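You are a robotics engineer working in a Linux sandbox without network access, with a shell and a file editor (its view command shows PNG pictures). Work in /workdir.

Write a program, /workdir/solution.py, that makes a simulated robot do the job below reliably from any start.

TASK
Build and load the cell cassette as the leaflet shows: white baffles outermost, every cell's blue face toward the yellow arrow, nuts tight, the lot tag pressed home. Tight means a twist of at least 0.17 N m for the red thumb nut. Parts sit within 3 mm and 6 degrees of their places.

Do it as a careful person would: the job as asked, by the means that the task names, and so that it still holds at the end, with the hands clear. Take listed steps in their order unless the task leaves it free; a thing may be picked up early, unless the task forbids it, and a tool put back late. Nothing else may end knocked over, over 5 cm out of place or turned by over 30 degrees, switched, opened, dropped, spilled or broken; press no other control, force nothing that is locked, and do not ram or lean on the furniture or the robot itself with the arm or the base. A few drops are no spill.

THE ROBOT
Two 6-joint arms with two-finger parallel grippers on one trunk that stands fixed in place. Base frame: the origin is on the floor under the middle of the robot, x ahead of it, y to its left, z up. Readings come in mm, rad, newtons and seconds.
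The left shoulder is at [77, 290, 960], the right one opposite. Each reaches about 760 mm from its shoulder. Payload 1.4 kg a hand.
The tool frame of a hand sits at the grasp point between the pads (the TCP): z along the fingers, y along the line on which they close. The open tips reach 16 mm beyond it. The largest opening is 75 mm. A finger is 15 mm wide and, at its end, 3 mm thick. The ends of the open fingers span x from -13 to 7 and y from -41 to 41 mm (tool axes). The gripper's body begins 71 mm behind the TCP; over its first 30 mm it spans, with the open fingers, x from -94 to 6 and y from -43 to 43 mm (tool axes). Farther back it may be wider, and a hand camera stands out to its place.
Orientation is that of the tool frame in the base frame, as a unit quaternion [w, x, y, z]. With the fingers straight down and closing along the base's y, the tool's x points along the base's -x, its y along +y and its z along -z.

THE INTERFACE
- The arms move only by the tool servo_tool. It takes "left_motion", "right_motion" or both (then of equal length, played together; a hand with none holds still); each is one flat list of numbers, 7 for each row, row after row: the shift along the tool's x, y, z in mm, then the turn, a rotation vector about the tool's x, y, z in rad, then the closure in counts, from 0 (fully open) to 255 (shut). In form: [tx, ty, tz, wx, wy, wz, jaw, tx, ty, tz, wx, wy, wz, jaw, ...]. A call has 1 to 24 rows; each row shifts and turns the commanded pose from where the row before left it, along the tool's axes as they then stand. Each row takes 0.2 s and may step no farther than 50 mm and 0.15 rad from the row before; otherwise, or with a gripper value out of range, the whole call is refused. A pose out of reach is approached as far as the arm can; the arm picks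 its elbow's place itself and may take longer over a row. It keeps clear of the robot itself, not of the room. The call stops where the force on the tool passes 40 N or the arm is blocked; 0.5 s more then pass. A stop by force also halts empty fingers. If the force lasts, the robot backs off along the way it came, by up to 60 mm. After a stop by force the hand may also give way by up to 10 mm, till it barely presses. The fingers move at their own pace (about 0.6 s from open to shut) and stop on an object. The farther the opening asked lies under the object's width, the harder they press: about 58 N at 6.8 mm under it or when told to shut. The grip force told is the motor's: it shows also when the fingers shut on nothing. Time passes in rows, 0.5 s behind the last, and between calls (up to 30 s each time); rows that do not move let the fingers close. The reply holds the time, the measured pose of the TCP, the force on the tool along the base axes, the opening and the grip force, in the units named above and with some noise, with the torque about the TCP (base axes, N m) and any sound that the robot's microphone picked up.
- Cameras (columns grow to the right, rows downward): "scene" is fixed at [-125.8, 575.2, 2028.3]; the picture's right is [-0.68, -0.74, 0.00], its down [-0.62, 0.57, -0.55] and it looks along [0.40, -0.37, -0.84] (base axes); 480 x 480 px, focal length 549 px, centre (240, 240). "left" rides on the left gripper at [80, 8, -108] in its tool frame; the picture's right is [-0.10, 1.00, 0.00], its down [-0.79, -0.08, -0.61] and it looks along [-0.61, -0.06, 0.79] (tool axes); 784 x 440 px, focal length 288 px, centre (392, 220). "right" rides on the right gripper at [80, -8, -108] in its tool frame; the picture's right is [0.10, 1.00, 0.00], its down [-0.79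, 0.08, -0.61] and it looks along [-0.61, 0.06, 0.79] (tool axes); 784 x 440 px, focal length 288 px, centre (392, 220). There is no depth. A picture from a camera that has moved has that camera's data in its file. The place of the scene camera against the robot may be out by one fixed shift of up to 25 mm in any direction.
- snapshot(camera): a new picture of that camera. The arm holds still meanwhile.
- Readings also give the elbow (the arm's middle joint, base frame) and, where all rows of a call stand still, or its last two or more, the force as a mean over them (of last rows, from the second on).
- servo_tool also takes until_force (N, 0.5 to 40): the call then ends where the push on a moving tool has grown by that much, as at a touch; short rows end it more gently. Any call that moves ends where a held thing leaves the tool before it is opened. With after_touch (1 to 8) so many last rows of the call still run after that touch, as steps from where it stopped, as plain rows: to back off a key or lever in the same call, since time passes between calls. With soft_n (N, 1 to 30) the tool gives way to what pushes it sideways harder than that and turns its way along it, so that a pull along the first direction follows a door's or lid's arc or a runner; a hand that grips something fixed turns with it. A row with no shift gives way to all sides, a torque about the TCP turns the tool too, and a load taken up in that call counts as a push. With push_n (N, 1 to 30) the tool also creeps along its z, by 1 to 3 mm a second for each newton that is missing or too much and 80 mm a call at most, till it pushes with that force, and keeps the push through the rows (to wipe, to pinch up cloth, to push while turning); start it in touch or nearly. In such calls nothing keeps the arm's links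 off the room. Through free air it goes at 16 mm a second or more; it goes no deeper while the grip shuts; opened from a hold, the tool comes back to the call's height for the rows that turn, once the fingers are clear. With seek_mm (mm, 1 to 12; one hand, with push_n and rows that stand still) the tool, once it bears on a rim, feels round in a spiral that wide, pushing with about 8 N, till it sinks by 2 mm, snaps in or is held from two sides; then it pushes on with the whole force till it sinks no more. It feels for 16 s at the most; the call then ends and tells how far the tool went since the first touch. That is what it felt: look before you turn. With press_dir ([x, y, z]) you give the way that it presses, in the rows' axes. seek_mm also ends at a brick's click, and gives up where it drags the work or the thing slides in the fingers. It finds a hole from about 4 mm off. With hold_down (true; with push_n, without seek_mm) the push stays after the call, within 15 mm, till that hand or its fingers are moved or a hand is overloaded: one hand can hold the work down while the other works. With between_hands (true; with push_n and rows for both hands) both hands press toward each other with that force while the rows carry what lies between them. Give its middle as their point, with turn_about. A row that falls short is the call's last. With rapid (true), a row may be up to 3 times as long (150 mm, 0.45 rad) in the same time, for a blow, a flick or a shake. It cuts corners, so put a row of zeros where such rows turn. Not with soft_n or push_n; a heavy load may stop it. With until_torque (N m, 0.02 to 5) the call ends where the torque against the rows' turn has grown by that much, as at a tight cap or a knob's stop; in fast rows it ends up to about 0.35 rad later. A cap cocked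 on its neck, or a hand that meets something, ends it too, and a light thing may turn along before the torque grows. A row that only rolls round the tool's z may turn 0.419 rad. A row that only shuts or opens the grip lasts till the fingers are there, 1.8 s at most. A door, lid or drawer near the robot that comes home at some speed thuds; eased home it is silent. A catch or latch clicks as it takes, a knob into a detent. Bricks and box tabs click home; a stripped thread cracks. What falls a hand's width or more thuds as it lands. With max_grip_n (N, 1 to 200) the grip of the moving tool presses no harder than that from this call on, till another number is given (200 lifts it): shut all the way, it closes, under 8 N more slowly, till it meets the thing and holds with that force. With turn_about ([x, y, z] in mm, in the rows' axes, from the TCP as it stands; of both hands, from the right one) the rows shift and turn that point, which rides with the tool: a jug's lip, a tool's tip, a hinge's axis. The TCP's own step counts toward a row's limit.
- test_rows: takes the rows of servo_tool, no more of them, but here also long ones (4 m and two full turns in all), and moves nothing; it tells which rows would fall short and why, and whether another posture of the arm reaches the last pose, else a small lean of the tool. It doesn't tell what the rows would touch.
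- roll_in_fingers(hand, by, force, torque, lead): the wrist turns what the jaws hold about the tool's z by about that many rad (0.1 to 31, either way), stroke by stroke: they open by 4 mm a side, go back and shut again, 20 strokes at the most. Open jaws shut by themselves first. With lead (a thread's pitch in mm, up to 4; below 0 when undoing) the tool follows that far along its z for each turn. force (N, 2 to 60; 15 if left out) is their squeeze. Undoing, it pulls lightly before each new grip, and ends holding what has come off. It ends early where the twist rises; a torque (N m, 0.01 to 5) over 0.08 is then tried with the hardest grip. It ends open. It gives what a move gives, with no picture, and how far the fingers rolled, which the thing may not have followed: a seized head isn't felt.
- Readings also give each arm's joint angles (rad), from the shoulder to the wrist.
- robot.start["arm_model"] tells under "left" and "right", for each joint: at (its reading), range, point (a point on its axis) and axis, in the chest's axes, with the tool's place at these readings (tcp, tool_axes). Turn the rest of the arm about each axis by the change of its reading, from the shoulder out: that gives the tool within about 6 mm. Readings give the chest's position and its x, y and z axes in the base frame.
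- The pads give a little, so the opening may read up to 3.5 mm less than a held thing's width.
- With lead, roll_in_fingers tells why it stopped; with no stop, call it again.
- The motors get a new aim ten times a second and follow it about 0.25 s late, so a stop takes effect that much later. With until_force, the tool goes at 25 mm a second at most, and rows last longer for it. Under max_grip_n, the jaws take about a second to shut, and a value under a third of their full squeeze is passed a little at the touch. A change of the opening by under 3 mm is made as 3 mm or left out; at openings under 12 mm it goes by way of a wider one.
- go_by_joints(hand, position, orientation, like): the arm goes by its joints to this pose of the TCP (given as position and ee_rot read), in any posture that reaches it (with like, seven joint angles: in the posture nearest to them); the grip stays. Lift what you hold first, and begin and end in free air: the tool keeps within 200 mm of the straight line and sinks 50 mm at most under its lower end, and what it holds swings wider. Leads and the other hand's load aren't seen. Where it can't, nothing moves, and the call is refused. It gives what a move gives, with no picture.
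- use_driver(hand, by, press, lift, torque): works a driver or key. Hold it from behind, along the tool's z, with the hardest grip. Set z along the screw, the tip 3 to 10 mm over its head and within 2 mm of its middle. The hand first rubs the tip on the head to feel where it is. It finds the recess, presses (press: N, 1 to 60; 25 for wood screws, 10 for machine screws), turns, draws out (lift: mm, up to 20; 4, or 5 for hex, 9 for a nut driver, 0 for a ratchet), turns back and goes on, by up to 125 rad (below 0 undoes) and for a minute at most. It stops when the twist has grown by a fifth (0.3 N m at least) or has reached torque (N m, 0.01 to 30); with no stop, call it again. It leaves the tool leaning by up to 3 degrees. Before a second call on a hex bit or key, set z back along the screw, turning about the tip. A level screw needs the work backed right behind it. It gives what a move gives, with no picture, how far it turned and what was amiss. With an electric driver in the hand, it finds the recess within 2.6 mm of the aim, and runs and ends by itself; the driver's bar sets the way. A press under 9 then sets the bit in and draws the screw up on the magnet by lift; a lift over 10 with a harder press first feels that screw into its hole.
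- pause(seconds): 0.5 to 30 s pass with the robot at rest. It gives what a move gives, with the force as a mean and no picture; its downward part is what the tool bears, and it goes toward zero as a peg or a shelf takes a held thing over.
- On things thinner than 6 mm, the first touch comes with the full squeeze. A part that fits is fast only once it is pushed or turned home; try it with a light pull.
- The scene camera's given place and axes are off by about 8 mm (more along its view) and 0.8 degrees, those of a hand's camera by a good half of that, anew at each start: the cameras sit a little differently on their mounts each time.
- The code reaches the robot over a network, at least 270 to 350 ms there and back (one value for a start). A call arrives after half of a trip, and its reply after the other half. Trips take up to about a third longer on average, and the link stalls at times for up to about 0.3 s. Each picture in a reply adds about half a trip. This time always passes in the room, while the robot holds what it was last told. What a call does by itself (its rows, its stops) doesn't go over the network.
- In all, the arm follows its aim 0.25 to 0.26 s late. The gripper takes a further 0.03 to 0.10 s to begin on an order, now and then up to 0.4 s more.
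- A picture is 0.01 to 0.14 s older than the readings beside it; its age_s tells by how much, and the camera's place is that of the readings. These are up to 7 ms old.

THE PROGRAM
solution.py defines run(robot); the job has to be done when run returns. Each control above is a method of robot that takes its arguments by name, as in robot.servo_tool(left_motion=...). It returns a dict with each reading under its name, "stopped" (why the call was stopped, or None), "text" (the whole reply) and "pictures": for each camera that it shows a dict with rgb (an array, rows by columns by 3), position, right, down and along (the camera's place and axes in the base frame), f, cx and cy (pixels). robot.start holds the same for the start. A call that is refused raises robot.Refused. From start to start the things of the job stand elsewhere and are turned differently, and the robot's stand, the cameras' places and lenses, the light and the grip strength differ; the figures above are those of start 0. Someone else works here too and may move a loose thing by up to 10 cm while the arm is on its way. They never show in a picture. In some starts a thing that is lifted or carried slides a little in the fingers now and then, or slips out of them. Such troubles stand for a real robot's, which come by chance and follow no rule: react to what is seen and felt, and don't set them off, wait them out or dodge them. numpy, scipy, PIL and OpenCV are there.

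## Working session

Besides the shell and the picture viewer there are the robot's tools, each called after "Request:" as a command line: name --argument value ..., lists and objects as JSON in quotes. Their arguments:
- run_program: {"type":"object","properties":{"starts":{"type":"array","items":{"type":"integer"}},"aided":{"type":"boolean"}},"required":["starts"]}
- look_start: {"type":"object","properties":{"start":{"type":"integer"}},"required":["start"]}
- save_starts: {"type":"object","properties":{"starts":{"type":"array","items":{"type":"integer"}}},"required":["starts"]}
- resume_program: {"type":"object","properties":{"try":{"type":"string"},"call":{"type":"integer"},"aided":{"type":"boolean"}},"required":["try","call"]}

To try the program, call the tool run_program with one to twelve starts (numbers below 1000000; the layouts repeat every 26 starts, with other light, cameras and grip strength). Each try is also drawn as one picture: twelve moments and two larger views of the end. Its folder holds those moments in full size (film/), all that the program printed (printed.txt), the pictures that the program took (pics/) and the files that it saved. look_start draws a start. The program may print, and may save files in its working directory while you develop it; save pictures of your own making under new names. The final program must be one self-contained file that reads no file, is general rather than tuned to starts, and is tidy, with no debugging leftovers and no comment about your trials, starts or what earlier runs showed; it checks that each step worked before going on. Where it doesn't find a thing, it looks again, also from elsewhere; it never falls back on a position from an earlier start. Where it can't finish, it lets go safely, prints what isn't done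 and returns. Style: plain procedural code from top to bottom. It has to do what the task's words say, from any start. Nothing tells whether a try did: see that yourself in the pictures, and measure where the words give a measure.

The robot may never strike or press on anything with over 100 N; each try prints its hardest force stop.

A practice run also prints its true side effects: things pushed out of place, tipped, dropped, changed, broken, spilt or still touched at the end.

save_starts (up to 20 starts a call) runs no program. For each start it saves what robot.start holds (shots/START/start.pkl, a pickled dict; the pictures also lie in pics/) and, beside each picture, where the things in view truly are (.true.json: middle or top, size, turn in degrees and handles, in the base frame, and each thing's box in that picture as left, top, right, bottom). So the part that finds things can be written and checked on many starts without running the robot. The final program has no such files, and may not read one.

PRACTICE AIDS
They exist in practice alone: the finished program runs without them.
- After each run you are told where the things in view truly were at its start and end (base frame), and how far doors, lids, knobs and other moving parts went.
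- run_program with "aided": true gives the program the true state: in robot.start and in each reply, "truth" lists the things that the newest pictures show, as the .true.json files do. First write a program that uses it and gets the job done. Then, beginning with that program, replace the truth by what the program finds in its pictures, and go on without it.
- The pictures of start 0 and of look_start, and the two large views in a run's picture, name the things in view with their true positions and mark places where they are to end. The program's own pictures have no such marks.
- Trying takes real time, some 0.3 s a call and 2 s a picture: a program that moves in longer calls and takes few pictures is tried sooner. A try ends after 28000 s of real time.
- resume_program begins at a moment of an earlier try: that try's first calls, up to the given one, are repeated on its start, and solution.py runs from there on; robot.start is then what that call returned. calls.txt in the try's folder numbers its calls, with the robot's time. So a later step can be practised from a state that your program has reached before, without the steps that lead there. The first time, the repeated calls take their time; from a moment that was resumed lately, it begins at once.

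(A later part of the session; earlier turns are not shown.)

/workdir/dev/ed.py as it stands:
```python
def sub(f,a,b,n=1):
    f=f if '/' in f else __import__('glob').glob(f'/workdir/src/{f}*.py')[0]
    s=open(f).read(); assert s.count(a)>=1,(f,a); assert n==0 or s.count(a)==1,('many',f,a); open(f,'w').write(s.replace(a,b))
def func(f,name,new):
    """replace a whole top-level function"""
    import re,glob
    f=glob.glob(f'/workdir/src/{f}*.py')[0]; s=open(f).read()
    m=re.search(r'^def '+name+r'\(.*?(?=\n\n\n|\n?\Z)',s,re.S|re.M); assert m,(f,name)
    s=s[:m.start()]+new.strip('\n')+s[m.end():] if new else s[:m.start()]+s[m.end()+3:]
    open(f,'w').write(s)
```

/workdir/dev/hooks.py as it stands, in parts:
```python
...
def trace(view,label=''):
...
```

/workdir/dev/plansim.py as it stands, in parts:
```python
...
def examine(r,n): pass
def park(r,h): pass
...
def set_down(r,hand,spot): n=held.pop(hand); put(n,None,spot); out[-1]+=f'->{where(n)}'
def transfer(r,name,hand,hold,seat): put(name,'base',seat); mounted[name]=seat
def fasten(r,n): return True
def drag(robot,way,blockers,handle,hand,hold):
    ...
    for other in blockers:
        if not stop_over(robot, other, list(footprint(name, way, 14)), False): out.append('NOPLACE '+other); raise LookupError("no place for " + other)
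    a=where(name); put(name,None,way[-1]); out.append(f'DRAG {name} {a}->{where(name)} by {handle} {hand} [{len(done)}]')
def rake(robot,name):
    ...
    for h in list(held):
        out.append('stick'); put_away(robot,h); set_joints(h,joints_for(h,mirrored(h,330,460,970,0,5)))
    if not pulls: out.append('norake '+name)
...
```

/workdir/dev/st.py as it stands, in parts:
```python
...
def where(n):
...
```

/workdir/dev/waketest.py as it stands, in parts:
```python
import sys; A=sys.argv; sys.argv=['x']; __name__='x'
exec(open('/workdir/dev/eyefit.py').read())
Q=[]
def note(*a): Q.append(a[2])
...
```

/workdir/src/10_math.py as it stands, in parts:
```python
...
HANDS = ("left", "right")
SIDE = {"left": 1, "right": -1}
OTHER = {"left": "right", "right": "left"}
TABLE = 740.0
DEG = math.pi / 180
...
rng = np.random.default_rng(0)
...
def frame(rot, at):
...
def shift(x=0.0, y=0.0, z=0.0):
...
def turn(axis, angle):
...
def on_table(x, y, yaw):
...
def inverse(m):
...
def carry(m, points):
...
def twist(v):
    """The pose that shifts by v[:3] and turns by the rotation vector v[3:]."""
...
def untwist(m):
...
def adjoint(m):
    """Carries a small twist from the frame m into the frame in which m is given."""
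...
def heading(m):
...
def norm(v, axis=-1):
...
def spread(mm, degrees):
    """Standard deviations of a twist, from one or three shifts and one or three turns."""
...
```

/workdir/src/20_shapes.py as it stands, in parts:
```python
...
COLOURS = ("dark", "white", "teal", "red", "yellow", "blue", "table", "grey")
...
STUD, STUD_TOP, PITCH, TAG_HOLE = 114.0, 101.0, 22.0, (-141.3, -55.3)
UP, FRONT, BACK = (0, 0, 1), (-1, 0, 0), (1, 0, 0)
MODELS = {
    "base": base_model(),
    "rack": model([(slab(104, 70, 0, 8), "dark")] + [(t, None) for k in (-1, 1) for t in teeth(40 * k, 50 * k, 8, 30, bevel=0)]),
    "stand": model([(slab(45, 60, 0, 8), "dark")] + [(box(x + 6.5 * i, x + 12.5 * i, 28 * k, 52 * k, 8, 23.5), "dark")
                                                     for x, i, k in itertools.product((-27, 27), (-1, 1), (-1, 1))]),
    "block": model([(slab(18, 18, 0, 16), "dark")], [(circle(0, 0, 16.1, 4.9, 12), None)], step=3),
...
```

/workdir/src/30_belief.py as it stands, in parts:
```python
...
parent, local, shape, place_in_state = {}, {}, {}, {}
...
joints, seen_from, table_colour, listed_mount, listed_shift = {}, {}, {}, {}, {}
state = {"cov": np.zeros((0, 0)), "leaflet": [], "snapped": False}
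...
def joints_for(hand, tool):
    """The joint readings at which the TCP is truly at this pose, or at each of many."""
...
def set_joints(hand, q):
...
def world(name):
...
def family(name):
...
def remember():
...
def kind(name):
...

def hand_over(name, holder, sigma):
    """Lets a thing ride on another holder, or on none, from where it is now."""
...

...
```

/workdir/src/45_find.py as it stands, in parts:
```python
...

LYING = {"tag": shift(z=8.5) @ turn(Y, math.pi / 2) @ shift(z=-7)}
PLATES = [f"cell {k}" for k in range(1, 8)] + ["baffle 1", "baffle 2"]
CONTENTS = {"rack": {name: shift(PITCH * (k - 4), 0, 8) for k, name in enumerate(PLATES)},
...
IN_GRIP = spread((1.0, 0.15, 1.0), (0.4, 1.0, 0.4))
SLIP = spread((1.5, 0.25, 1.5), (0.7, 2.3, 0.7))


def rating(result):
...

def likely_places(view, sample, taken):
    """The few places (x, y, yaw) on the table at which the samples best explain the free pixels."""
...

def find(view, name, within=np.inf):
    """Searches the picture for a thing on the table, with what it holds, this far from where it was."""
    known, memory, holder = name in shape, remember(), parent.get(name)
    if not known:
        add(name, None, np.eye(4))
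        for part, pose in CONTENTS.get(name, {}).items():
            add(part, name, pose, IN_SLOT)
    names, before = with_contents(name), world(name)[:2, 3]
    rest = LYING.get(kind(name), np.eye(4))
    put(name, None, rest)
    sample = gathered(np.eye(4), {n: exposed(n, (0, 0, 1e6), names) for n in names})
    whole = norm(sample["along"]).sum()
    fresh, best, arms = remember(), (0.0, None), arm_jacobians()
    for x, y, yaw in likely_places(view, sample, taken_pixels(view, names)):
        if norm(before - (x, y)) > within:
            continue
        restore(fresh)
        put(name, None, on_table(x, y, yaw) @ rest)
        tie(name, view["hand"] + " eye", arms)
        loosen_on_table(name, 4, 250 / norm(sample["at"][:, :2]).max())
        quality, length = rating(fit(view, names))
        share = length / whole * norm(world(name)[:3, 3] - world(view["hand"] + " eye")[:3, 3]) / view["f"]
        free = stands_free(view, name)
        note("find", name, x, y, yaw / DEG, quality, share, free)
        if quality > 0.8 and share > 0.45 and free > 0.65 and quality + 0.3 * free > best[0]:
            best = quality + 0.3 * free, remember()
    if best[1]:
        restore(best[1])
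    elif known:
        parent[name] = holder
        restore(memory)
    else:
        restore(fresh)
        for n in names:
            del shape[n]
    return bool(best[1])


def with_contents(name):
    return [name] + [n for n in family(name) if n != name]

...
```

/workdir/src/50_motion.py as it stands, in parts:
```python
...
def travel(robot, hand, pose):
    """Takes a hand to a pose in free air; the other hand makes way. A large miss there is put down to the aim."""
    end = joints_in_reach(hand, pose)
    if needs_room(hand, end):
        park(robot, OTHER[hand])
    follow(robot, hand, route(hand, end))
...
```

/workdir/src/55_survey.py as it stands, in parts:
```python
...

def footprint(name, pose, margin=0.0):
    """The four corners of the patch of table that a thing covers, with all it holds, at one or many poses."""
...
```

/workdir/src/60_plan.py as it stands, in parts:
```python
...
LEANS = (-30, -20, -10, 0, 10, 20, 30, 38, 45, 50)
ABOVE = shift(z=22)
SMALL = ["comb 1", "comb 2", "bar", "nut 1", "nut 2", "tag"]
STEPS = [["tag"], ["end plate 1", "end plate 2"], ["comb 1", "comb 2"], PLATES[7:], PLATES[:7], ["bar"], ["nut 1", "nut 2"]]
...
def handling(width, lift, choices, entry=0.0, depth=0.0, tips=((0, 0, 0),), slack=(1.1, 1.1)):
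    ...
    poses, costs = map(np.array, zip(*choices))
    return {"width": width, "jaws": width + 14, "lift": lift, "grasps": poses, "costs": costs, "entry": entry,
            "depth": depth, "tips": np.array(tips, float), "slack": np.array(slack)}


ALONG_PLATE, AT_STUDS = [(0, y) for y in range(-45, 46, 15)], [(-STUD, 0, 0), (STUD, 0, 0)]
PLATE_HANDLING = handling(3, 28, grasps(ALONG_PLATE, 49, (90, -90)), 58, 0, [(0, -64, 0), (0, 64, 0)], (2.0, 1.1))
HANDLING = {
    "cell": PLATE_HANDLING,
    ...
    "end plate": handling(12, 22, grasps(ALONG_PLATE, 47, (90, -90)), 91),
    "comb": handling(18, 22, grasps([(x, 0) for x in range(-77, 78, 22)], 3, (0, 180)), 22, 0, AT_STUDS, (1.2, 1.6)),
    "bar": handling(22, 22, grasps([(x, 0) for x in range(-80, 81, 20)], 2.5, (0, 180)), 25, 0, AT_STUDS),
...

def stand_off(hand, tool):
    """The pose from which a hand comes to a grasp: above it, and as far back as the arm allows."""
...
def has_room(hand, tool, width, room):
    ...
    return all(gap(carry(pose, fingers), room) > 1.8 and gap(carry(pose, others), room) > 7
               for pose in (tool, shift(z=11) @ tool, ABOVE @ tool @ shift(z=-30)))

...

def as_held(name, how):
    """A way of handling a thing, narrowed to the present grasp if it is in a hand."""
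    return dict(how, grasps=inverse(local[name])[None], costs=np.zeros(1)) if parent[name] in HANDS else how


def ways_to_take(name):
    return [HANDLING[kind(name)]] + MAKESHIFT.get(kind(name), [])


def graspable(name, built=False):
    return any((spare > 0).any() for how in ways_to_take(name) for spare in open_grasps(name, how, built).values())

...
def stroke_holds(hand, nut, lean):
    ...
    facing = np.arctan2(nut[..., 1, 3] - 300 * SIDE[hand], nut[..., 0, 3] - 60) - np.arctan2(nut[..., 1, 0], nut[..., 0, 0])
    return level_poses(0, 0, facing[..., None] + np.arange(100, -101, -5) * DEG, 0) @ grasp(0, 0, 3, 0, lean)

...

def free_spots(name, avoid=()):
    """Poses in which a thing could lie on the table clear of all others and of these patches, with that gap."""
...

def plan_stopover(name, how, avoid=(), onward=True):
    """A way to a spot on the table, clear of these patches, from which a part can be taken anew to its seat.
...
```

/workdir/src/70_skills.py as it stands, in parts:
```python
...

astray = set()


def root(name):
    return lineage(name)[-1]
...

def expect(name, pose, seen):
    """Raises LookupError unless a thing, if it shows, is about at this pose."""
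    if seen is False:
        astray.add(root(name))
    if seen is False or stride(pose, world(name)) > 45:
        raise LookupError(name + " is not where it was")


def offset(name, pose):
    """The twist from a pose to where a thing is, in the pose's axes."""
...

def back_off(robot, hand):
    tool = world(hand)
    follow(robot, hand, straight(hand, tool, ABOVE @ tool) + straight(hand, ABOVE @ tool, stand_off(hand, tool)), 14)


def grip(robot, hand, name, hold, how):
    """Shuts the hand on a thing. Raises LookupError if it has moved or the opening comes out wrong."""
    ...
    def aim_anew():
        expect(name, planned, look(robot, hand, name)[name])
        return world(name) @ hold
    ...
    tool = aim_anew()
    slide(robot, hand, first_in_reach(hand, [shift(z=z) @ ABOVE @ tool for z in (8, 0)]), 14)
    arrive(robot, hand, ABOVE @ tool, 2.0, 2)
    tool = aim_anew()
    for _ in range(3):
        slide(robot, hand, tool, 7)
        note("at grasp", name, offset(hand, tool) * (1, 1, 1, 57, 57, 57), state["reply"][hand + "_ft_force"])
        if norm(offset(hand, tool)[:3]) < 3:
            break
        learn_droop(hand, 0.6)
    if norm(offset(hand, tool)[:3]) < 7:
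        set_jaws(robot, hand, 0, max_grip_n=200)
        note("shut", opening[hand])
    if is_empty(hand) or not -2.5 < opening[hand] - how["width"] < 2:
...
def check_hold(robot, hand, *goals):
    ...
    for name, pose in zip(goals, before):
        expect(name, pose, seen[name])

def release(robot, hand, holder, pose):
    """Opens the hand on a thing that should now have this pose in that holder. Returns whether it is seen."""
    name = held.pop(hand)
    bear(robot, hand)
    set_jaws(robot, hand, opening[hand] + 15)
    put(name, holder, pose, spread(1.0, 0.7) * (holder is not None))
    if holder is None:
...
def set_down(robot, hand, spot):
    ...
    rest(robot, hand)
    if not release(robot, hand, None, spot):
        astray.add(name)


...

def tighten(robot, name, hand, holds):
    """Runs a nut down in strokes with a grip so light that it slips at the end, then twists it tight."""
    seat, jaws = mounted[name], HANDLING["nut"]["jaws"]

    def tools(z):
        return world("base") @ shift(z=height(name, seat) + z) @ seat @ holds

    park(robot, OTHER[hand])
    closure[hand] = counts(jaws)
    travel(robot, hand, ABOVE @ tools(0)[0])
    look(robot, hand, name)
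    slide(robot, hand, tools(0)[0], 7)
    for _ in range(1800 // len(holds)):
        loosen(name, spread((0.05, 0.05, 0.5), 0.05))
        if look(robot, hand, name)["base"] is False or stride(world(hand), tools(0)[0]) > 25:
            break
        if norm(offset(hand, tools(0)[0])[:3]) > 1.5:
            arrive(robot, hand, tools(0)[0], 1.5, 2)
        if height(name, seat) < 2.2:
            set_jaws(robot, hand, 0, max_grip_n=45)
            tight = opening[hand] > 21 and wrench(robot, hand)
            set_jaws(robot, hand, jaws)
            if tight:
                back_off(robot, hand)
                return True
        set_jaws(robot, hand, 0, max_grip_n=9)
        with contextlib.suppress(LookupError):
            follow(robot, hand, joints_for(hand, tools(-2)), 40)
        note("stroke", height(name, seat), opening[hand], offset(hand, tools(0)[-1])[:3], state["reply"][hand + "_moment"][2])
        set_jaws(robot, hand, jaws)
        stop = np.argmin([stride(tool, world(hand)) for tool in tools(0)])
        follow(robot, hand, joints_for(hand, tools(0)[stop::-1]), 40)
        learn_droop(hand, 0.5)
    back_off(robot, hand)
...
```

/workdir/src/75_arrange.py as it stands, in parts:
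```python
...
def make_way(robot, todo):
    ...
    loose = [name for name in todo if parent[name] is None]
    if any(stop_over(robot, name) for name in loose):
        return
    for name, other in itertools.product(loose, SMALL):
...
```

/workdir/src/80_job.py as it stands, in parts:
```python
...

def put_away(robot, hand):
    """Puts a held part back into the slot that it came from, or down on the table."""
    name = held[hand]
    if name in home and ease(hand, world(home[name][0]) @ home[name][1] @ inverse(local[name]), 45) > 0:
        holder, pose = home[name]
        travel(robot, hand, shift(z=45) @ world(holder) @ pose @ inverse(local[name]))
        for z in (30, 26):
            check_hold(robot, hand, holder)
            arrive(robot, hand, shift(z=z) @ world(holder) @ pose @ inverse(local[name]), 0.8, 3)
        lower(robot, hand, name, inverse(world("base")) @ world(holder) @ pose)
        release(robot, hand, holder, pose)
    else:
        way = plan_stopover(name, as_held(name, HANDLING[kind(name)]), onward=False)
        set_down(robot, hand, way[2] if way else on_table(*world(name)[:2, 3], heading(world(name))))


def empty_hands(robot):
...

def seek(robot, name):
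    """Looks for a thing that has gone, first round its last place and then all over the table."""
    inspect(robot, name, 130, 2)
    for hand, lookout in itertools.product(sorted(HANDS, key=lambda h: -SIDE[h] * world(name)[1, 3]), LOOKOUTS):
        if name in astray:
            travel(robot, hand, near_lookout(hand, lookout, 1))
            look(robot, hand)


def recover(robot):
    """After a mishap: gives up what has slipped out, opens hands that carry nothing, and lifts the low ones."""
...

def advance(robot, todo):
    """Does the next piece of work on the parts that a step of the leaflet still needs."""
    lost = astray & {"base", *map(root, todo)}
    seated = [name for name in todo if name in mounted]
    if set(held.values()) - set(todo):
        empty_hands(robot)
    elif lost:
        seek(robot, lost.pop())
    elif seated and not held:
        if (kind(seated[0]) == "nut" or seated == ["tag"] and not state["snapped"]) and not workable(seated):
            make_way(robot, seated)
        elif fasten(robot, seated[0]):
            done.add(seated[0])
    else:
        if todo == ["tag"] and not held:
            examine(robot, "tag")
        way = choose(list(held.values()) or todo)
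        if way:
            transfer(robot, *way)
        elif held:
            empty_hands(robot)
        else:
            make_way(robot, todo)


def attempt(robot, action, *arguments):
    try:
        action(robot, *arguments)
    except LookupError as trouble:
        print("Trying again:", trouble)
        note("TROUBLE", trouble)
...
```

```bash
cd /workdir && rm -rf src_029 && cp -r src src_029 && cat > /tmp/e3.py <<'EOF'
import sys; sys.path.insert(0,'/workdir/dev')
from ed import *
# ---- rests and general find
sub('45','''LYING = {"tag": shift(z=8.5) @ turn(Y, math.pi / 2) @ shift(z=-7)}
''','''def resting(name, rotation):
    """The pose in which a kind of part lies over the origin of a level top, turned like this."""
    points = carry(rotation, np.concatenate(MODELS[name]["solids"]))
    return shift(*-(points.min(0) + points.max(0))[:2] / 2, -points[:, 2].min()) @ rotation


RESTS = {name: [resting(name, turn(axis, angle * DEG)) for angle in angles] for name, axis, angles in (
    ("tag", Y, (90, 180)), ("nut", Y, (0, 40, 90, 180)), ("comb", X, (0, 90, -90, 180)), ("bar", X, (0, 90)),
    ("end plate", Y, (0, 90, -90)), ("cell", Y, (0, 90, -90)), ("baffle", Y, (0, 90, -90)))}
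''')
sub('45','''SLIP = spread((1.5, 0.25, 1.5), (0.7, 2.3, 0.7))
''','''SLIP = spread((1.5, 0.25, 1.5), (0.7, 2.3, 0.7))
astray, fallen = set(), set()
''')
sub('70','''astray = set()


def root''','''def root''')
func('45','likely_places','''def known_edges(view, but):
    """The part of the picture that the hands and the edges of known things take up."""
    mask = np.zeros(view["image"].shape[:2], np.uint8)
    for name in set(shape) - {but} - astray:
        sample, seen = visible(view, name), inverse(world(view["hand"] + " eye")) @ world(name)
        ends = [project(view, carry(seen, sample["at"] + k * sample["along"])) for k in (-0.5, 0.5)]
        cv2.polylines(mask, list(np.stack(ends, 1).round().astype(np.int32)), False, 1, 3)
    return (mask > 0) | taken_pixels(view, set(shape) - set(family(view["hand"])))


def likely_poses(view, sample, taken, near, within, loose):
    """The few poses near a place in which the samples best explain the free pixels.

    They stand on the table, or if loose, they may also be higher and tilted.
    """
    back, rots, ats = inverse(world(view["hand"] + " eye")), [], []
    sample, count = thinned(sample, 160), 20000 if loose else 3000
    for colour in np.unique(sample["paint"]):
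        pixels = np.argwhere((view["maps"][8 + colour] == 0) & ~taken)[:, ::-1]
        at = table_points(view, pixels, TABLE + sample["at"][:, 2].mean() + 35 * loose)
        pixels = pixels[(at[:, 0] > 150) & (at[:, 0] < 800) & (abs(at[:, 1]) < 750) & (norm(at[:, :2] - near) < within + 130)]
        if len(pixels) > 5:
            rot = Rotation.from_rotvec(np.outer(rng.uniform(-math.pi, math.pi, count), UP)) \\
                * Rotation.from_rotvec(rng.normal(size=(count, 3)) * rng.uniform(0, 0.7 * loose, (count, 1)))
            probes = rot.apply(rng.choice(sample["probes"][sample["paint"] == colour], count))
            rots.append(rot.as_matrix())
            z = TABLE + loose * (rng.uniform(-30, 80, count).clip(0) - (rots[-1][:, 2] @ sample["at"].T).min(1).clip(None, 0))
            ats.append(table_points(view, rng.choice(pixels, count), z + probes[:, 2]) - probes)
    if not rots:
        return []
    rots, ats = np.concatenate(rots), np.concatenate(ats)
    radius = norm(sample["at"][:, :2]).max()
    size = max(0.06 * radius, 2.5) * (1 + loose)
    for count in (80, 60) * loose + (40, 24, 12, 8, 5):
        score, best = closeness(view, sample, back[:3, :3] @ rots, carry(back, ats), max(1.5, 0.6 * size), taken), []
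        while len(best) < count and score.max() > 0:
            best.append(k := score.argmax())
            score[norm(ats - ats[k]) + 0.7 * radius * norm(rots - rots[k], (1, 2)) < 6 + 0.08 * radius] = 0
        poses = [frame(rots[k], ats[k]) for k in best]
        steps = rng.normal(size=(len(best), 60, 6)) * size * (1, 1, loose, loose / radius, loose / radius, 1 / radius)
        steps[:, 0] = 0
        rots = Rotation.from_rotvec(steps[..., 3:].reshape(-1, 3)).as_matrix() @ np.repeat(rots[best], 60, 0)
        ats = (ats[best, None] + steps[..., :3]).reshape(-1, 3)
        size *= 0.65
    return poses + [pose @ turn(Z, math.pi) for pose in poses[:2]]


def depth_in_others(name):
    """How deep a thing is believed to be in the table or in other things."""
    points = carry(world(name), shape[name]["skin"])
    depths = [TABLE - points[:, 2].min()]
    for other in set(shape) - {name} - astray:
        near, boxes = carry(inverse(world(other)), points)[:, None], shape[other]["boxes"]
        depths.append(np.minimum(near - boxes[:, 0], boxes[:, 1] - near).min(-1).max())
    return max(depths)
''')
func('45','find','''def find(view, name, within=np.inf):
    """Searches the picture for a thing on the table, with what it holds, this far from where it was.

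    A part that has fallen may lie on any side, and also on top of other things.
    """
    known, memory, holder = name in shape, remember(), parent.get(name)
    if not known:
        add(name, None, np.eye(4))
        for part, pose in CONTENTS.get(name, {}).items():
            add(part, name, pose, IN_SLOT)
    names, before = with_contents(name), world(name)[:2, 3]
    rests = RESTS[kind(name)] if name in fallen or name == "tag" else [np.eye(4)]
    parent[name] = None
    fresh, best, arms = remember(), (0.0, None), arm_jacobians()
    for loose in (False, True)[:1 + (name in fallen)]:
        restore(fresh)
        local[name] = shift(z=-5000)
        taken = known_edges(view, name) if loose else taken_pixels(view, names)
        for rest in rests:
            restore(fresh)
            local[name] = rest
            sample = gathered(np.eye(4), {n: exposed(n, (0, 0, 1e6), names) for n in names})
            sample["paint"][sample["paint"] == COLOURS.index("grey")] = COLOURS.index("white")
            for pose in likely_poses(view, sample, taken, before, within, loose):
                if norm(before - pose[:2, 3]) > within:
                    continue
                restore(fresh)
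                put(name, None, pose @ rest, spread(5, 6) * loose)
                tie(name, view["hand"] + " eye", arms)
                loosen_on_table(name, 4, 250 / norm(sample["at"][:, :2]).max())
                quality, length = rating(fit(view, names))
                distance = norm(world(name)[:3, 3] - world(view["hand"] + " eye")[:3, 3])
                share = length / norm(sample["along"]).sum() * distance / view["f"]
                free = 0.7 * (depth_in_others(name) < 4) if loose else stands_free(view, name)
                note("find", name, loose, world(name)[:3, 3], quality, share, free)
                if quality > 0.8 and share > 0.45 and free > 0.65 and quality + 0.3 * free > best[0]:
                    best = quality + 0.3 * free, remember()
    if best[1]:
        restore(best[1])
    elif known:
        parent[name] = holder
        restore(memory)
    else:
        restore(fresh)
        for n in names:
            del shape[n]
    return bool(best[1])
''')
func('55','footprint','''def level(name, pose):
    """The level frame on the table under a thing, whose x runs along its longest side."""
    sides = pose[:2, :3] * (shape[name]["high"] - shape[name]["low"])
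    return on_table(*pose[:2, 3], math.atan2(*sides[::-1, norm(sides, 0).argmax()]))


def footprint(name, poses, margin=0.0):
    """The four corners of the patch of table that a thing covers, with all it holds, at one or many like poses."""
    first = poses.reshape(-1, 4, 4)[0]
    rest = inverse(level(name, first)) @ first
    points = np.concatenate([carry(rest @ inverse(world(name)) @ world(part), np.concatenate(shape[part]["solids"]))
                             for part in family(name)])
    (x0, y0, _), (x1, y1, _) = points.min(0) - margin, points.max(0) + margin
    corners = np.array([(x0, y0, 0, 1), (x1, y0, 0, 1), (x1, y1, 0, 1), (x0, y1, 0, 1)])
    return np.swapaxes(poses @ inverse(rest) @ corners.T, -1, -2)[..., :2]
''')
EOF
python /tmp/e3.py; grep -n "LYING" src/*.py | cut -c1-170
```

```text
src/60_plan.py:30:        found.append((inverse(LYING["tag"]) @ shift(-7 - carry(tool, TIP)[:, 0].min()) @ tool, (lean / 30) ** 2))
src/60_plan.py:57:MAKESHIFT = {"tag": [handling(24, 22, [(inverse(LYING["tag"]) @ pose, cost)
src/60_plan.py:283:    poses = poses @ LYING.get(kind(name), np.eye(4))
src/75_arrange.py:35:    lying = world(name) @ inverse(LYING.get(kind(name), np.eye(4)))
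src/80_job.py:63:            put(name, None, on_table(*world(name)[:2, 3], 0) @ LYING.get(kind(name), np.eye(4)))
```

```bash
cd /workdir && cat > /tmp/e4.py <<'EOF'
import sys; sys.path.insert(0,'/workdir/dev')
from ed import *
func('30','hand_over','''def relabel(name, symmetry):
    """Gives a thing another pose in which it looks the same."""
    part, change = place_in_state[name], adjoint(inverse(symmetry))
    local[name] = local[name] @ symmetry
    state["cov"][part, :] = change @ state["cov"][part, :]
    state["cov"][:, part] = state["cov"][:, part] @ change.T
''')
sub('45','''    if best[1]:
        restore(best[1])
    elif known:''','''    if best[1]:
        restore(best[1])
        right_way_up(name)
    elif known:''')
sub('45','''def find(view''','''def right_way_up(name):
    """Of the poses in which a part looks the same, takes the one that its grasps are made for."""
    up = world(name)[2]
    if kind(name) in ROUND:
        relabel(name, turn(Z, math.atan2(-up[1], -up[0])))
    elif kind(name) in ("cell", "baffle", "bar") and up[2] < 0:
        relabel(name, shift(z=shape[name]["high"][2]) @ turn(X, math.pi))


def find(view''')
sub('45','''PLATES = [f''','''ROUND = ("tag", "nut")
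PLATES = [f''')
# ---- grasps
sub('60','''ABOVE = shift(z=22)
''','''TIPPING = (-42, -20, 0, 20, 48)
ABOVE = shift(z=22)
''')
sub('60','''(inverse(LYING["tag"]) @ shift(-7 - carry(tool, TIP)[:, 0].min()) @ tool, (lean / 30) ** 2))''','''(inverse(RESTS["tag"][0]) @ shift(-1.85 - carry(tool, TIP)[:, 0].min()) @ tool, (lean / 30) ** 2))''')
sub('60','''    return {"width": width, "jaws": width + 14, "lift": lift, "grasps": poses, "costs": costs, "entry": entry,
            "depth": depth, "tips": np.array(tips, float), "slack": np.array(slack)}
''','''    return {"width": width, "jaws": min(width + 14, 75), "lift": lift, "grasps": poses, "costs": costs, "entry": entry,
            "depth": depth, "tips": np.array(tips, float), "slack": np.array(slack), "sink": 0.0, "squeeze": 200}


def makeshift(name, side, width, choices, **special):
    """A way to take a part that lies on this of its sides, with grasps that are given over the table."""
    rest = RESTS[name][side]
    return dict(handling(width, 22, [(inverse(rest) @ pose, cost) for pose, cost in choices]), rest=rest, **special)
''')
sub('60','''ALONG_PLATE, AT_STUDS = [(0, y) for y in range(-45, 46, 15)], [(-STUD, 0, 0), (STUD, 0, 0)]
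''','''ALONG_PLATE, AT_STUDS = [(0, y) for y in range(-45, 46, 15)], [(-STUD, 0, 0), (STUD, 0, 0)]
ALONG_COMB, ROUND_MIDDLE = [(x, 0) for x in range(-77, 78, 22)], [(x, 0) for x in (-4, 0, 4)]
''')
sub('60','grasps([(x, 0) for x in range(-77, 78, 22)], 3, (0, 180)), 22, 0','grasps(ALONG_COMB, 3, (0, 180)), 22, 0')
sub('60','''MAKESHIFT = {"tag": [handling(24, 22, [(inverse(LYING["tag"]) @ pose, cost)
                                         for pose, cost in grasps([(-5, 0)], 2.6, (90, -90))])]}
''','''MAKESHIFT = {
    "tag": [makeshift("tag", 0, 24, grasps([(0, 0)], 2.6, (90, -90))),
            makeshift("tag", 1, 16.6, grasps(ROUND_MIDDLE, 2.6, (0, 180), TIPPING))],
    "nut": [makeshift("nut", side, 25, grasps(ROUND_MIDDLE, floor, (0, 180), TIPPING))
            for side, floor in ((1, 5), (2, 5), (3, 2.6))],
    "comb": [makeshift("comb", side, width, grasps(ALONG_COMB, 3, (0, 180))) for side, width in ((1, 14), (2, 14), (3, 18))],
    "bar": [makeshift("bar", 1, 10, grasps(ALONG_COMB, 7, (0, 180)))],
    "end plate": [makeshift("end plate", side, 66, grasps(ALONG_PLATE, 2.5, (90, -90))) for side in (1, 2)],
    **{name: [makeshift(name, side, 64, grasps(ALONG_PLATE, 2.5, (90, -90)), sink=4.0, squeeze=25) for side in (1, 2)]
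       for name in ("cell", "baffle")},
}
''')
func('60','stand_off','''def raised(tool, z=22.0):
    """A tool pose that is this much higher in the plane of the pads."""
    up = UP - tool[:3, 1] * tool[2, 1]
    return shift(*z * up / max(norm(up), 0.1)) @ tool


def stand_off(hand, tool):
    """The pose from which a hand comes to a grasp: above it, and as far back as the arm allows."""
    return first_in_reach(hand, [raised(tool) @ shift(z=-back) for back in (30, 20, 10, 0)])
''')
sub('60','for pose in (tool, shift(z=11) @ tool, ABOVE @ tool @ shift(z=-30)))','for pose in (tool, raised(tool, 11), raised(tool) @ shift(z=-30)))')
func('60','as_held','''def as_held(name, how):
    """A way of handling a thing, narrowed to the present grasp if it is in a hand."""
    if parent[name] not in HANDS:
        return how
    return dict(how, grasps=inverse(local[name])[None], costs=np.zeros(1), jaws=min(opening[parent[name]] + 14, 75))


def held_as_usual(name):
    """Whether a part is held in a way that it can be mounted with."""
    return np.trace(local[name][:3, :3] @ HANDLING[kind(name)]["grasps"][:, :3, :3], axis1=1, axis2=2).max() > 2.75
''')
func('60','ways_to_take','''def ways_to_take(name):
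    return [HANDLING[kind(name)]] + [how for how in MAKESHIFT[kind(name)] if world(name)[2, :3] @ how["rest"][2, :3] > 0.64]
''')
func('60','free_spots','''def free_spots(name, avoid, side):
    """Poses in which a part could lie on this side, clear of all others and of these patches, with that gap."""
    low, high = state["table"]
    poses = level_poses(*rng.uniform((*low, -math.pi), (min(high[0], 600), high[1], math.pi), (30000, 3)).T)
    poses = poses @ RESTS[kind(name)][side]
    poses = poses[on_safe_table(footprint(name, poses))]
    patches, clear = footprint(name, poses), np.full(len(poses), 50.0)
    for patch in [footprint(other, world(other)) for other in lying_about(name)] + list(avoid):
        clear = np.minimum(clear, apart(patches, patch))
    keep = np.flatnonzero(clear > 16)[:900]
    return poses[keep], clear[keep]


def final_grasps(name):
    """For each hand and each usual grasp of a part: the joints' leeway at the handiest seat, or -1 if none is open."""
    usual = HANDLING[kind(name)]
    goals = world("base") @ shift(z=usual["depth"]) @ seats(name).reshape(-1, 1, 4, 4) @ usual["grasps"]
    end = {hand: ease(hand, goals, usual["entry"] + 6 - usual["depth"]) for hand in HANDS}
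    for hand in HANDS:
        room = room_for(hand, name)
        end[hand] = np.array([next((spare[i] for i in np.argsort(-spare) if spare[i] > 0.02
                                    and has_room(hand, tools[i], usual["jaws"], room)), -1)
                              for spare, tools in zip(end[hand].T, goals.swapaxes(0, 1))])
    return end
''')
func('60','plan_stopover','''def plan_stopover(name, how, avoid=(), onward=True, side=0):
    """A way to a spot on the table, clear of these patches, from which a part can be taken anew to its seat.

    It is put down on that side. Without onward, it need only be graspable there. Returns the hand,
    the grasp and the spot, or None.
    """
    usual, start = HANDLING[kind(name)], open_grasps(name, how)
    spots, clear = free_spots(name, avoid, side)
    cost = 20 / clear
    for leg, grip_by, missing in ((start, how, np.inf), (final_grasps(name), usual, np.inf if onward else 12)):
        spare = np.array([np.minimum(leg[hand], ease(hand, spots[:, None] @ grip_by["grasps"], 22)) for hand in HANDS])
        cost = cost + np.where(spare > 0.03, grip_by["costs"] + strain(spare), missing).min((0, 2))
    for k in np.argsort(cost)[:min(30, np.isfinite(cost).sum())]:
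        way = plan(name, how, start, spots[[k]], 22)
        if way:
            with supposing(name, spots[k]):
                again = open_grasps(name, usual, name != "tag")
                if plan_mounting(name, again, seats(name).reshape(-1, 4, 4)) if onward \\
                        else side or max(map(max, again.values())) > 0:
                    return way[1], way[2], spots[k]
    return None


def plan_handover(name, how, onward):
    """A way to take a long part and to hold it out so that the other hand can take it with a usual grasp.

    With onward, that grasp must reach a seat. Returns the first hand, its grasp, the part's pose in
    the air and the second hand's grasp, or None.
    """
    usual, start, end, options = HANDLING[kind(name)], open_grasps(name, how), final_grasps(name), []
    low, high = shape[name]["low"], shape[name]["high"]
    poses = np.array([shift(x, y, TABLE + z) @ turn(Z, yaw) @ turn((high - low).argmax(), roll) @ shift(*-(low + high) / 2)
                      for x, y, z, yaw, roll in rng.uniform((300, -120, 150, -math.pi, -1), (500, 120, 230, math.pi, 1), (900, 5))])
    for giver, taker in OTHER.items():
        spare = np.minimum(start[giver], ease(giver, poses[:, None] @ how["grasps"] @ shift(z=-20)))
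        level_enough = abs((poses[:, None] @ how["grasps"])[..., 2, 1]) < 0.85
        giving = np.where((spare > 0.02) & level_enough, how["costs"] + strain(spare), np.inf)
        spare = ease(taker, poses[:, None] @ usual["grasps"] @ shift(z=-20))
        taking = np.where(spare > 0.1, usual["costs"] + strain(spare), np.inf) \\
            + np.where(end[taker] > 0.02, strain(end[taker]), np.inf if onward else 10)
        for i, j, k in zip(range(len(poses)), np.argsort(giving)[:, :6], np.argsort(taking)[:, :12]):
            options += [(giving[i, a] + taking[i, b], giver, i, a, b) for a, b in itertools.product(j, k)
                        if np.isfinite(giving[i, a] + taking[i, b])
                        and norm((how["grasps"][a] - usual["grasps"][b])[:2, 3]) > 50]
    for _, giver, i, a, b in sorted(options)[:300]:
        before, giving, taking = joints[giver], poses[i] @ how["grasps"][a], poses[i] @ usual["grasps"][b]
        set_joints(giver, joints_for(giver, giving))
        clear = has_room(OTHER[giver], taking, usual["jaws"] + 10, obstacles(OTHER[giver], [name])) \\
            and elbow_room(OTHER[giver], joints_for(OTHER[giver], taking)) > 30
        set_joints(giver, before)
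        if clear and gap(carry(giving, hand_points(giver, how["jaws"], family(giver))), room_for(giver, name)) > 24:
            return giver, how["grasps"][a], poses[i], usual["grasps"][b]
    return None
''')
# ---- skills
func('70','inspect','''def inspect(robot, name, distance=60, tries=3, needed=1):
    """Looks at a thing from up to so many different sides until it has been seen so often. Returns whether it was."""
    used = []
    for hand, tool in viewpoints(middle(name), distance + shape[name]["high"][2] / 2):
        if needed and len(used) < tries and all(stride(tool, other) > 200 for other in used):
            used.append(tool)
            travel(robot, hand, tool)
            needed -= bool(look(robot, hand, name)[name])
    return not needed


def lose(name):
    """Notes that a part has fallen, to somewhere about under its last place."""
    put(name, None, shift(z=TABLE - carry(world(name), shape[name]["skin"])[:, 2].min()) @ world(name))
    astray.add(name)
    fallen.add(name)
    mounted.pop(name, None)
''')
func('70','expect','''def expect(name, pose, seen):
    """Raises LookupError unless a thing, if it showed in the last look, is about at this pose."""
    if seen[name] is False and seen[root(name)] and name not in done:
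        lose(name)
    elif seen[name] is False:
        astray.add(root(name))
    if seen[name] is False or stride(pose, world(name)) > 45:
        raise LookupError(name + " is not where it was")
''')
sub('70','''        expect(name, planned, look(robot, hand, name)[name])''','''        expect(name, planned, look(robot, hand, name))''')
sub('70','''        expect(name, pose, seen[name])''','''        expect(name, pose, seen)''')
sub('70','''    follow(robot, hand, straight(hand, tool, ABOVE @ tool) + straight(hand, ABOVE @ tool, stand_off(hand, tool)), 14)''','''    follow(robot, hand, straight(hand, tool, raised(tool)) + straight(hand, raised(tool), stand_off(hand, tool)), 14)''')
sub('70','''    slide(robot, hand, first_in_reach(hand, [shift(z=z) @ ABOVE @ tool for z in (8, 0)]), 14)
    arrive(robot, hand, ABOVE @ tool, 2.0, 2)
    tool = aim_anew()
    for _ in range(3):
        slide(robot, hand, tool, 7)
''','''    slide(robot, hand, first_in_reach(hand, [raised(tool, z) for z in (30, 22)]), 14)
    arrive(robot, hand, raised(tool), 2.0, 2)
    tool = aim_anew()
    for _ in range(3):
        slide(robot, hand, raised(tool, -how["sink"]), 7)
''')
sub('70','''        if norm(offset(hand, tool)[:3]) < 3:
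            break''','''        if norm(offset(hand, raised(tool, -how["sink"] * 0.8))[:3]) < 3:
            break''')
sub('70','''        set_jaws(robot, hand, 0, max_grip_n=200)
        note("shut"''','''        set_jaws(robot, hand, 0, max_grip_n=how["squeeze"])
        note("shut"''')
func('70','pick','''def take(robot, hand, name, hold, how):
    """Grips a part and lets it ride on the hand from then on."""
    grip(robot, hand, name, hold, how)
    slip = untwist(inverse(world(hand)) @ world(name) @ hold) * (1, 0, 1, 0, 1, 0)
    if parent[name] in CONTENTS:
        home[name] = parent[name], local[name]
    put(name, hand, twist(slip) @ inverse(hold), IN_GRIP, world(hand))
    held[hand] = name


def pick(robot, hand, name, hold, how):
    rise = lift(name, how)
    take(robot, hand, name, hold, how)
    slide(robot, hand, raised(world(hand), rise), 7)
    check_hold(robot, hand)
    note("in hand", untwist(local[name] @ hold) * (1, 1, 1, 57, 57, 57))


def pass_on(robot, giver):
    """Gives what a hand holds to the other, if that helps to mount it. Returns whether there was a way."""
    name = held[giver]
    usual, taker = HANDLING[kind(name)], OTHER[giver]
    way = kind(name) not in ROUND and plan_handover(name, as_held(name, usual), held_as_usual(name))
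    note("HANDOVER", name, giver, way and (way[2][:3], way[3][:3, 3]))
    if way:
        travel(robot, giver, way[2] @ way[1])
        take(robot, taker, name, way[3], usual)
        del held[giver]
        set_jaws(robot, giver, opening[giver] + 15)
        back_off(robot, giver)
        park(robot, giver)
        check_hold(robot, taker)
        note("in hand", untwist(local[name] @ way[3]) * (1, 1, 1, 57, 57, 57))
    return bool(way)
''')
sub('70','''    back_off(robot, hand)
    return look(robot, hand, name)[name] or inspect(robot, name)
''','''    back_off(robot, hand)
    if look(robot, hand, name)[name] or inspect(robot, name):
        return True
    lose(name)
    return False
''')
sub('70','''    if not release(robot, hand, None, spot):
        astray.add(name)
''','''    release(robot, hand, None, spot)
''')
sub('50','''    if needs_room(hand, end):
        park''','''    if needs_room(hand, end) and OTHER[hand] not in held:
        park''')
sub('50','''"""Takes a hand to a pose in free air; the other hand makes way. A large''','''"""Takes a hand to a pose in free air; an empty other hand makes way. A large''')
# ---- nut
func('70','wrench','''def twisting(hand):
    return state["reply"][hand + "_moment"][2]


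def wrench(robot, hand):
    """Twists the firmly gripped nut on in small steps while it resists. Returns whether it has come tight.

    The joints' friction adds about 0.04 N m to the moment that is read.
    """
    before, moments, peak = world(hand), [], 0.0
    for lead in range(600, 1100, 25):
        bear(robot, hand, torque=(0, 0, -lead))
        moments.append(twisting(hand))
        note("wrench", lead, heading(before @ inverse(world(hand))) / DEG, moments[-1], opening[hand])
        if len(moments) > 2:
            peak = max(peak, np.mean(moments[-3:]))
            if not max(0.1, peak - 0.06) < np.mean(moments[-3:]) < 0.29 or heading(before @ inverse(world(hand))) > 0.8:
                break
    bear(robot, hand)
    return peak > 0.25


def run_down(robot, hand, tools):
    """Turns the lightly gripped nut along these tool poses. Returns whether it began to resist."""
    for piece in np.array_split(tools, 3):
        with contextlib.suppress(LookupError):
            follow(robot, hand, joints_for(hand, piece), 40)
        note("stroke", opening[hand], offset(hand, piece[-1])[:3], twisting(hand))
        if twisting(hand) > 0.1 or state["reply"]["stopped"]:
            return True
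    return False
''')
func('70','tighten','''def tighten(robot, name, hand, holds):
    """Runs a nut down in strokes with a grip so light that it slips at the end, then twists it tight."""
    seat, jaws, firm = mounted[name], HANDLING["nut"]["jaws"], False

    def tools():
        return world("base") @ shift(z=height(name, seat)) @ seat @ holds

    park(robot, OTHER[hand])
    closure[hand] = counts(jaws)
    travel(robot, hand, ABOVE @ tools()[0])
    expect(name, world(name), look(robot, hand, name))
    slide(robot, hand, tools()[0], 7)
    for _ in range(1200 // len(holds)):
        put(name, "base", shift(z=height(name, seat)) @ seat, spread((0.15, 0.15, 0.5), 0.2))
        if look(robot, hand, name)["base"] is False or stride(world(hand), tools()[0]) > 25:
            break
        if norm(offset(hand, tools()[0])[:3]) > 1.5:
            arrive(robot, hand, tools()[0], 1.5, 2)
        note("NUT", name, height(name, seat), firm)
        set_jaws(robot, hand, 0, max_grip_n=200 if firm else 9)
        gripped = 22 < opening[hand] < 26.5
        tight = gripped and firm and wrench(robot, hand)
        firm = gripped and not firm and (run_down(robot, hand, tools()) or height(name, seat) < 0.6) and height(name, seat) < 3
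        set_jaws(robot, hand, jaws)
        if tight or not gripped:
            back_off(robot, hand)
            return tight
        stop = np.argmin([stride(tool, world(hand)) for tool in tools()])
        follow(robot, hand, joints_for(hand, tools()[stop::-1]), 40)
        learn_droop(hand, 0.5)
    back_off(robot, hand)
    return False
''')
sub('60','@ grasp(0, 0, 3, 0, lean)','@ grasp(0, 0, 4.5, 0, lean)')
# ---- arrange / job
func('75','stop_over','''def stop_over(robot, name, avoid=(), onward=True, side=0):
    """Moves a small part to a better spot on the table, if there is a way. Returns whether there was."""
    for how in ways_to_take(name):
        way = plan_stopover(name, how, avoid, onward, side)
        if way:
            note("STOPOVER", name, way[0], way[2][:2, 3], side)
            pick(robot, way[0], name, way[1], how)
            set_down(robot, way[0], way[2])
            return True
    return False


def turn_over(robot, name):
    """Begins to turn a part that lies the wrong way, if there is a way. Returns whether there was.

    A round part is put down on a better side. A long one is picked up, to be passed to the other hand.
    """
    if kind(name) in ROUND:
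        for side in range(side_of(name)):
            for _ in range(8 if abs(world(name)[2, 2]) > 0.9 else 1):
                if stop_over(robot, name, (), False, side):
                    return True
                relabel(name, turn(Z, 0.8 * (abs(world(name)[2, 2]) > 0.9)))
        return False
    for how in ways_to_take(name) * (name in fallen):
        way = plan_handover(name, how, False)
        if way:
            pick(robot, way[0], name, way[1], how)
            return True
    return False
''')
sub('60','''def ways_to_take(name):''','''def side_of(name):
    """The number of the resting pose that a part is nearest to."""
    return int(np.argmax([world(name)[2, :3] @ rest[2, :3] for rest in RESTS[kind(name)]]))


def ways_to_take(name):''')
sub('75','''    lying = world(name) @ inverse(LYING.get(kind(name), np.eye(4)))
    half = max(0, shape[name]["high"][0] - 24)''','''    lying, half = level(name, world(name)), max(0, (shape[name]["high"] - shape[name]["low"]).max() / 2 - 24)''')
sub('75','''    if any(stop_over(robot, name) for name in loose):
        return''','''    if any(name in SMALL and stop_over(robot, name) or turn_over(robot, name) for name in loose):
        return''')
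sub('80','''            name = held.pop(hand)
            put(name, None, on_table(*world(name)[:2, 3], 0) @ LYING.get(kind(name), np.eye(4)))
            astray.add(name)
''','''            lose(held.pop(hand))
''')
func('80','put_away','''def put_away(robot, hand):
    """Puts a held part back into the slot that it came from, or down on the table."""
    name = held[hand]
    if name in home and held_as_usual(name) and ease(hand, world(home[name][0]) @ home[name][1] @ inverse(local[name]), 45) > 0:
        holder, pose = home[name]
        travel(robot, hand, shift(z=45) @ world(holder) @ pose @ inverse(local[name]))
        for z in (30, 26):
            check_hold(robot, hand, holder)
            arrive(robot, hand, shift(z=z) @ world(holder) @ pose @ inverse(local[name]), 0.8, 3)
        lower(robot, hand, name, inverse(world("base")) @ world(holder) @ pose)
        release(robot, hand, holder, pose)
        return
    how, sides = as_held(name, HANDLING[kind(name)]), range(len(RESTS[kind(name)]))
    way = next(filter(None, (plan_stopover(name, how, (), False, side) for side in sides)), None)
    set_down(robot, hand, way[2] if way else shift(z=TABLE - carry(world(name), shape[name]["skin"])[:, 2].min()) @ world(name))
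''')
func('80','seek','''def seek(robot, name):
    """Looks for a thing that has gone, first round its last place and then all over the table."""
    inspect(robot, name, 130, 2 + 2 * (name in fallen))
    for hand, lookout in itertools.product(sorted(HANDS, key=lambda h: -SIDE[h] * world(name)[1, 3]), LOOKOUTS):
        if name in astray:
            travel(robot, hand, near_lookout(hand, lookout, 1))
            look(robot, hand)
    if name in fallen - astray:
        inspect(robot, name, needed=2)
''')
func('80','advance','''def advance(robot, todo):
    """Does the next piece of work on the parts that a step of the leaflet still needs, a fallen one first."""
    lost = astray & {"base", *map(root, todo), *fallen}
    seated = [name for name in todo if name in mounted]
    todo = [name for name in todo if name in fallen and parent[name] is None] or todo
    if set(held.values()) - set(todo):
        empty_hands(robot)
    elif lost:
        seek(robot, lost.pop())
    elif held:
        (hand, name), = held.items()
        way = held_as_usual(name) and choose([name])
        if way:
            transfer(robot, *way)
        elif not pass_on(robot, hand):
            put_away(robot, hand)
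    elif seated:
        if (kind(seated[0]) == "nut" or seated == ["tag"] and not state["snapped"]) and not workable(seated):
            make_way(robot, seated)
        elif fasten(robot, seated[0]):
            done.add(seated[0])
    else:
        if todo == ["tag"]:
            examine(robot, "tag")
        way = choose(todo)
        if way:
            transfer(robot, *way)
        else:
            make_way(robot, todo)
''')
EOF
python /tmp/e4.py; grep -n "LYING" src/*.py dev/st.py dev/plansim.py dev/hooks.py| cut -c1-170; python dev/lint.py | grep -v "unused local" | head
```

```text
dev/st.py:20:    m=world(n)@inverse(LYING.get(kind(n),np.eye(4))); return (*m[:2,3].round().astype(int).tolist(),round(heading(m)/DEG))
unused top: ['_', '_load', 'hand_over', 'os']
```

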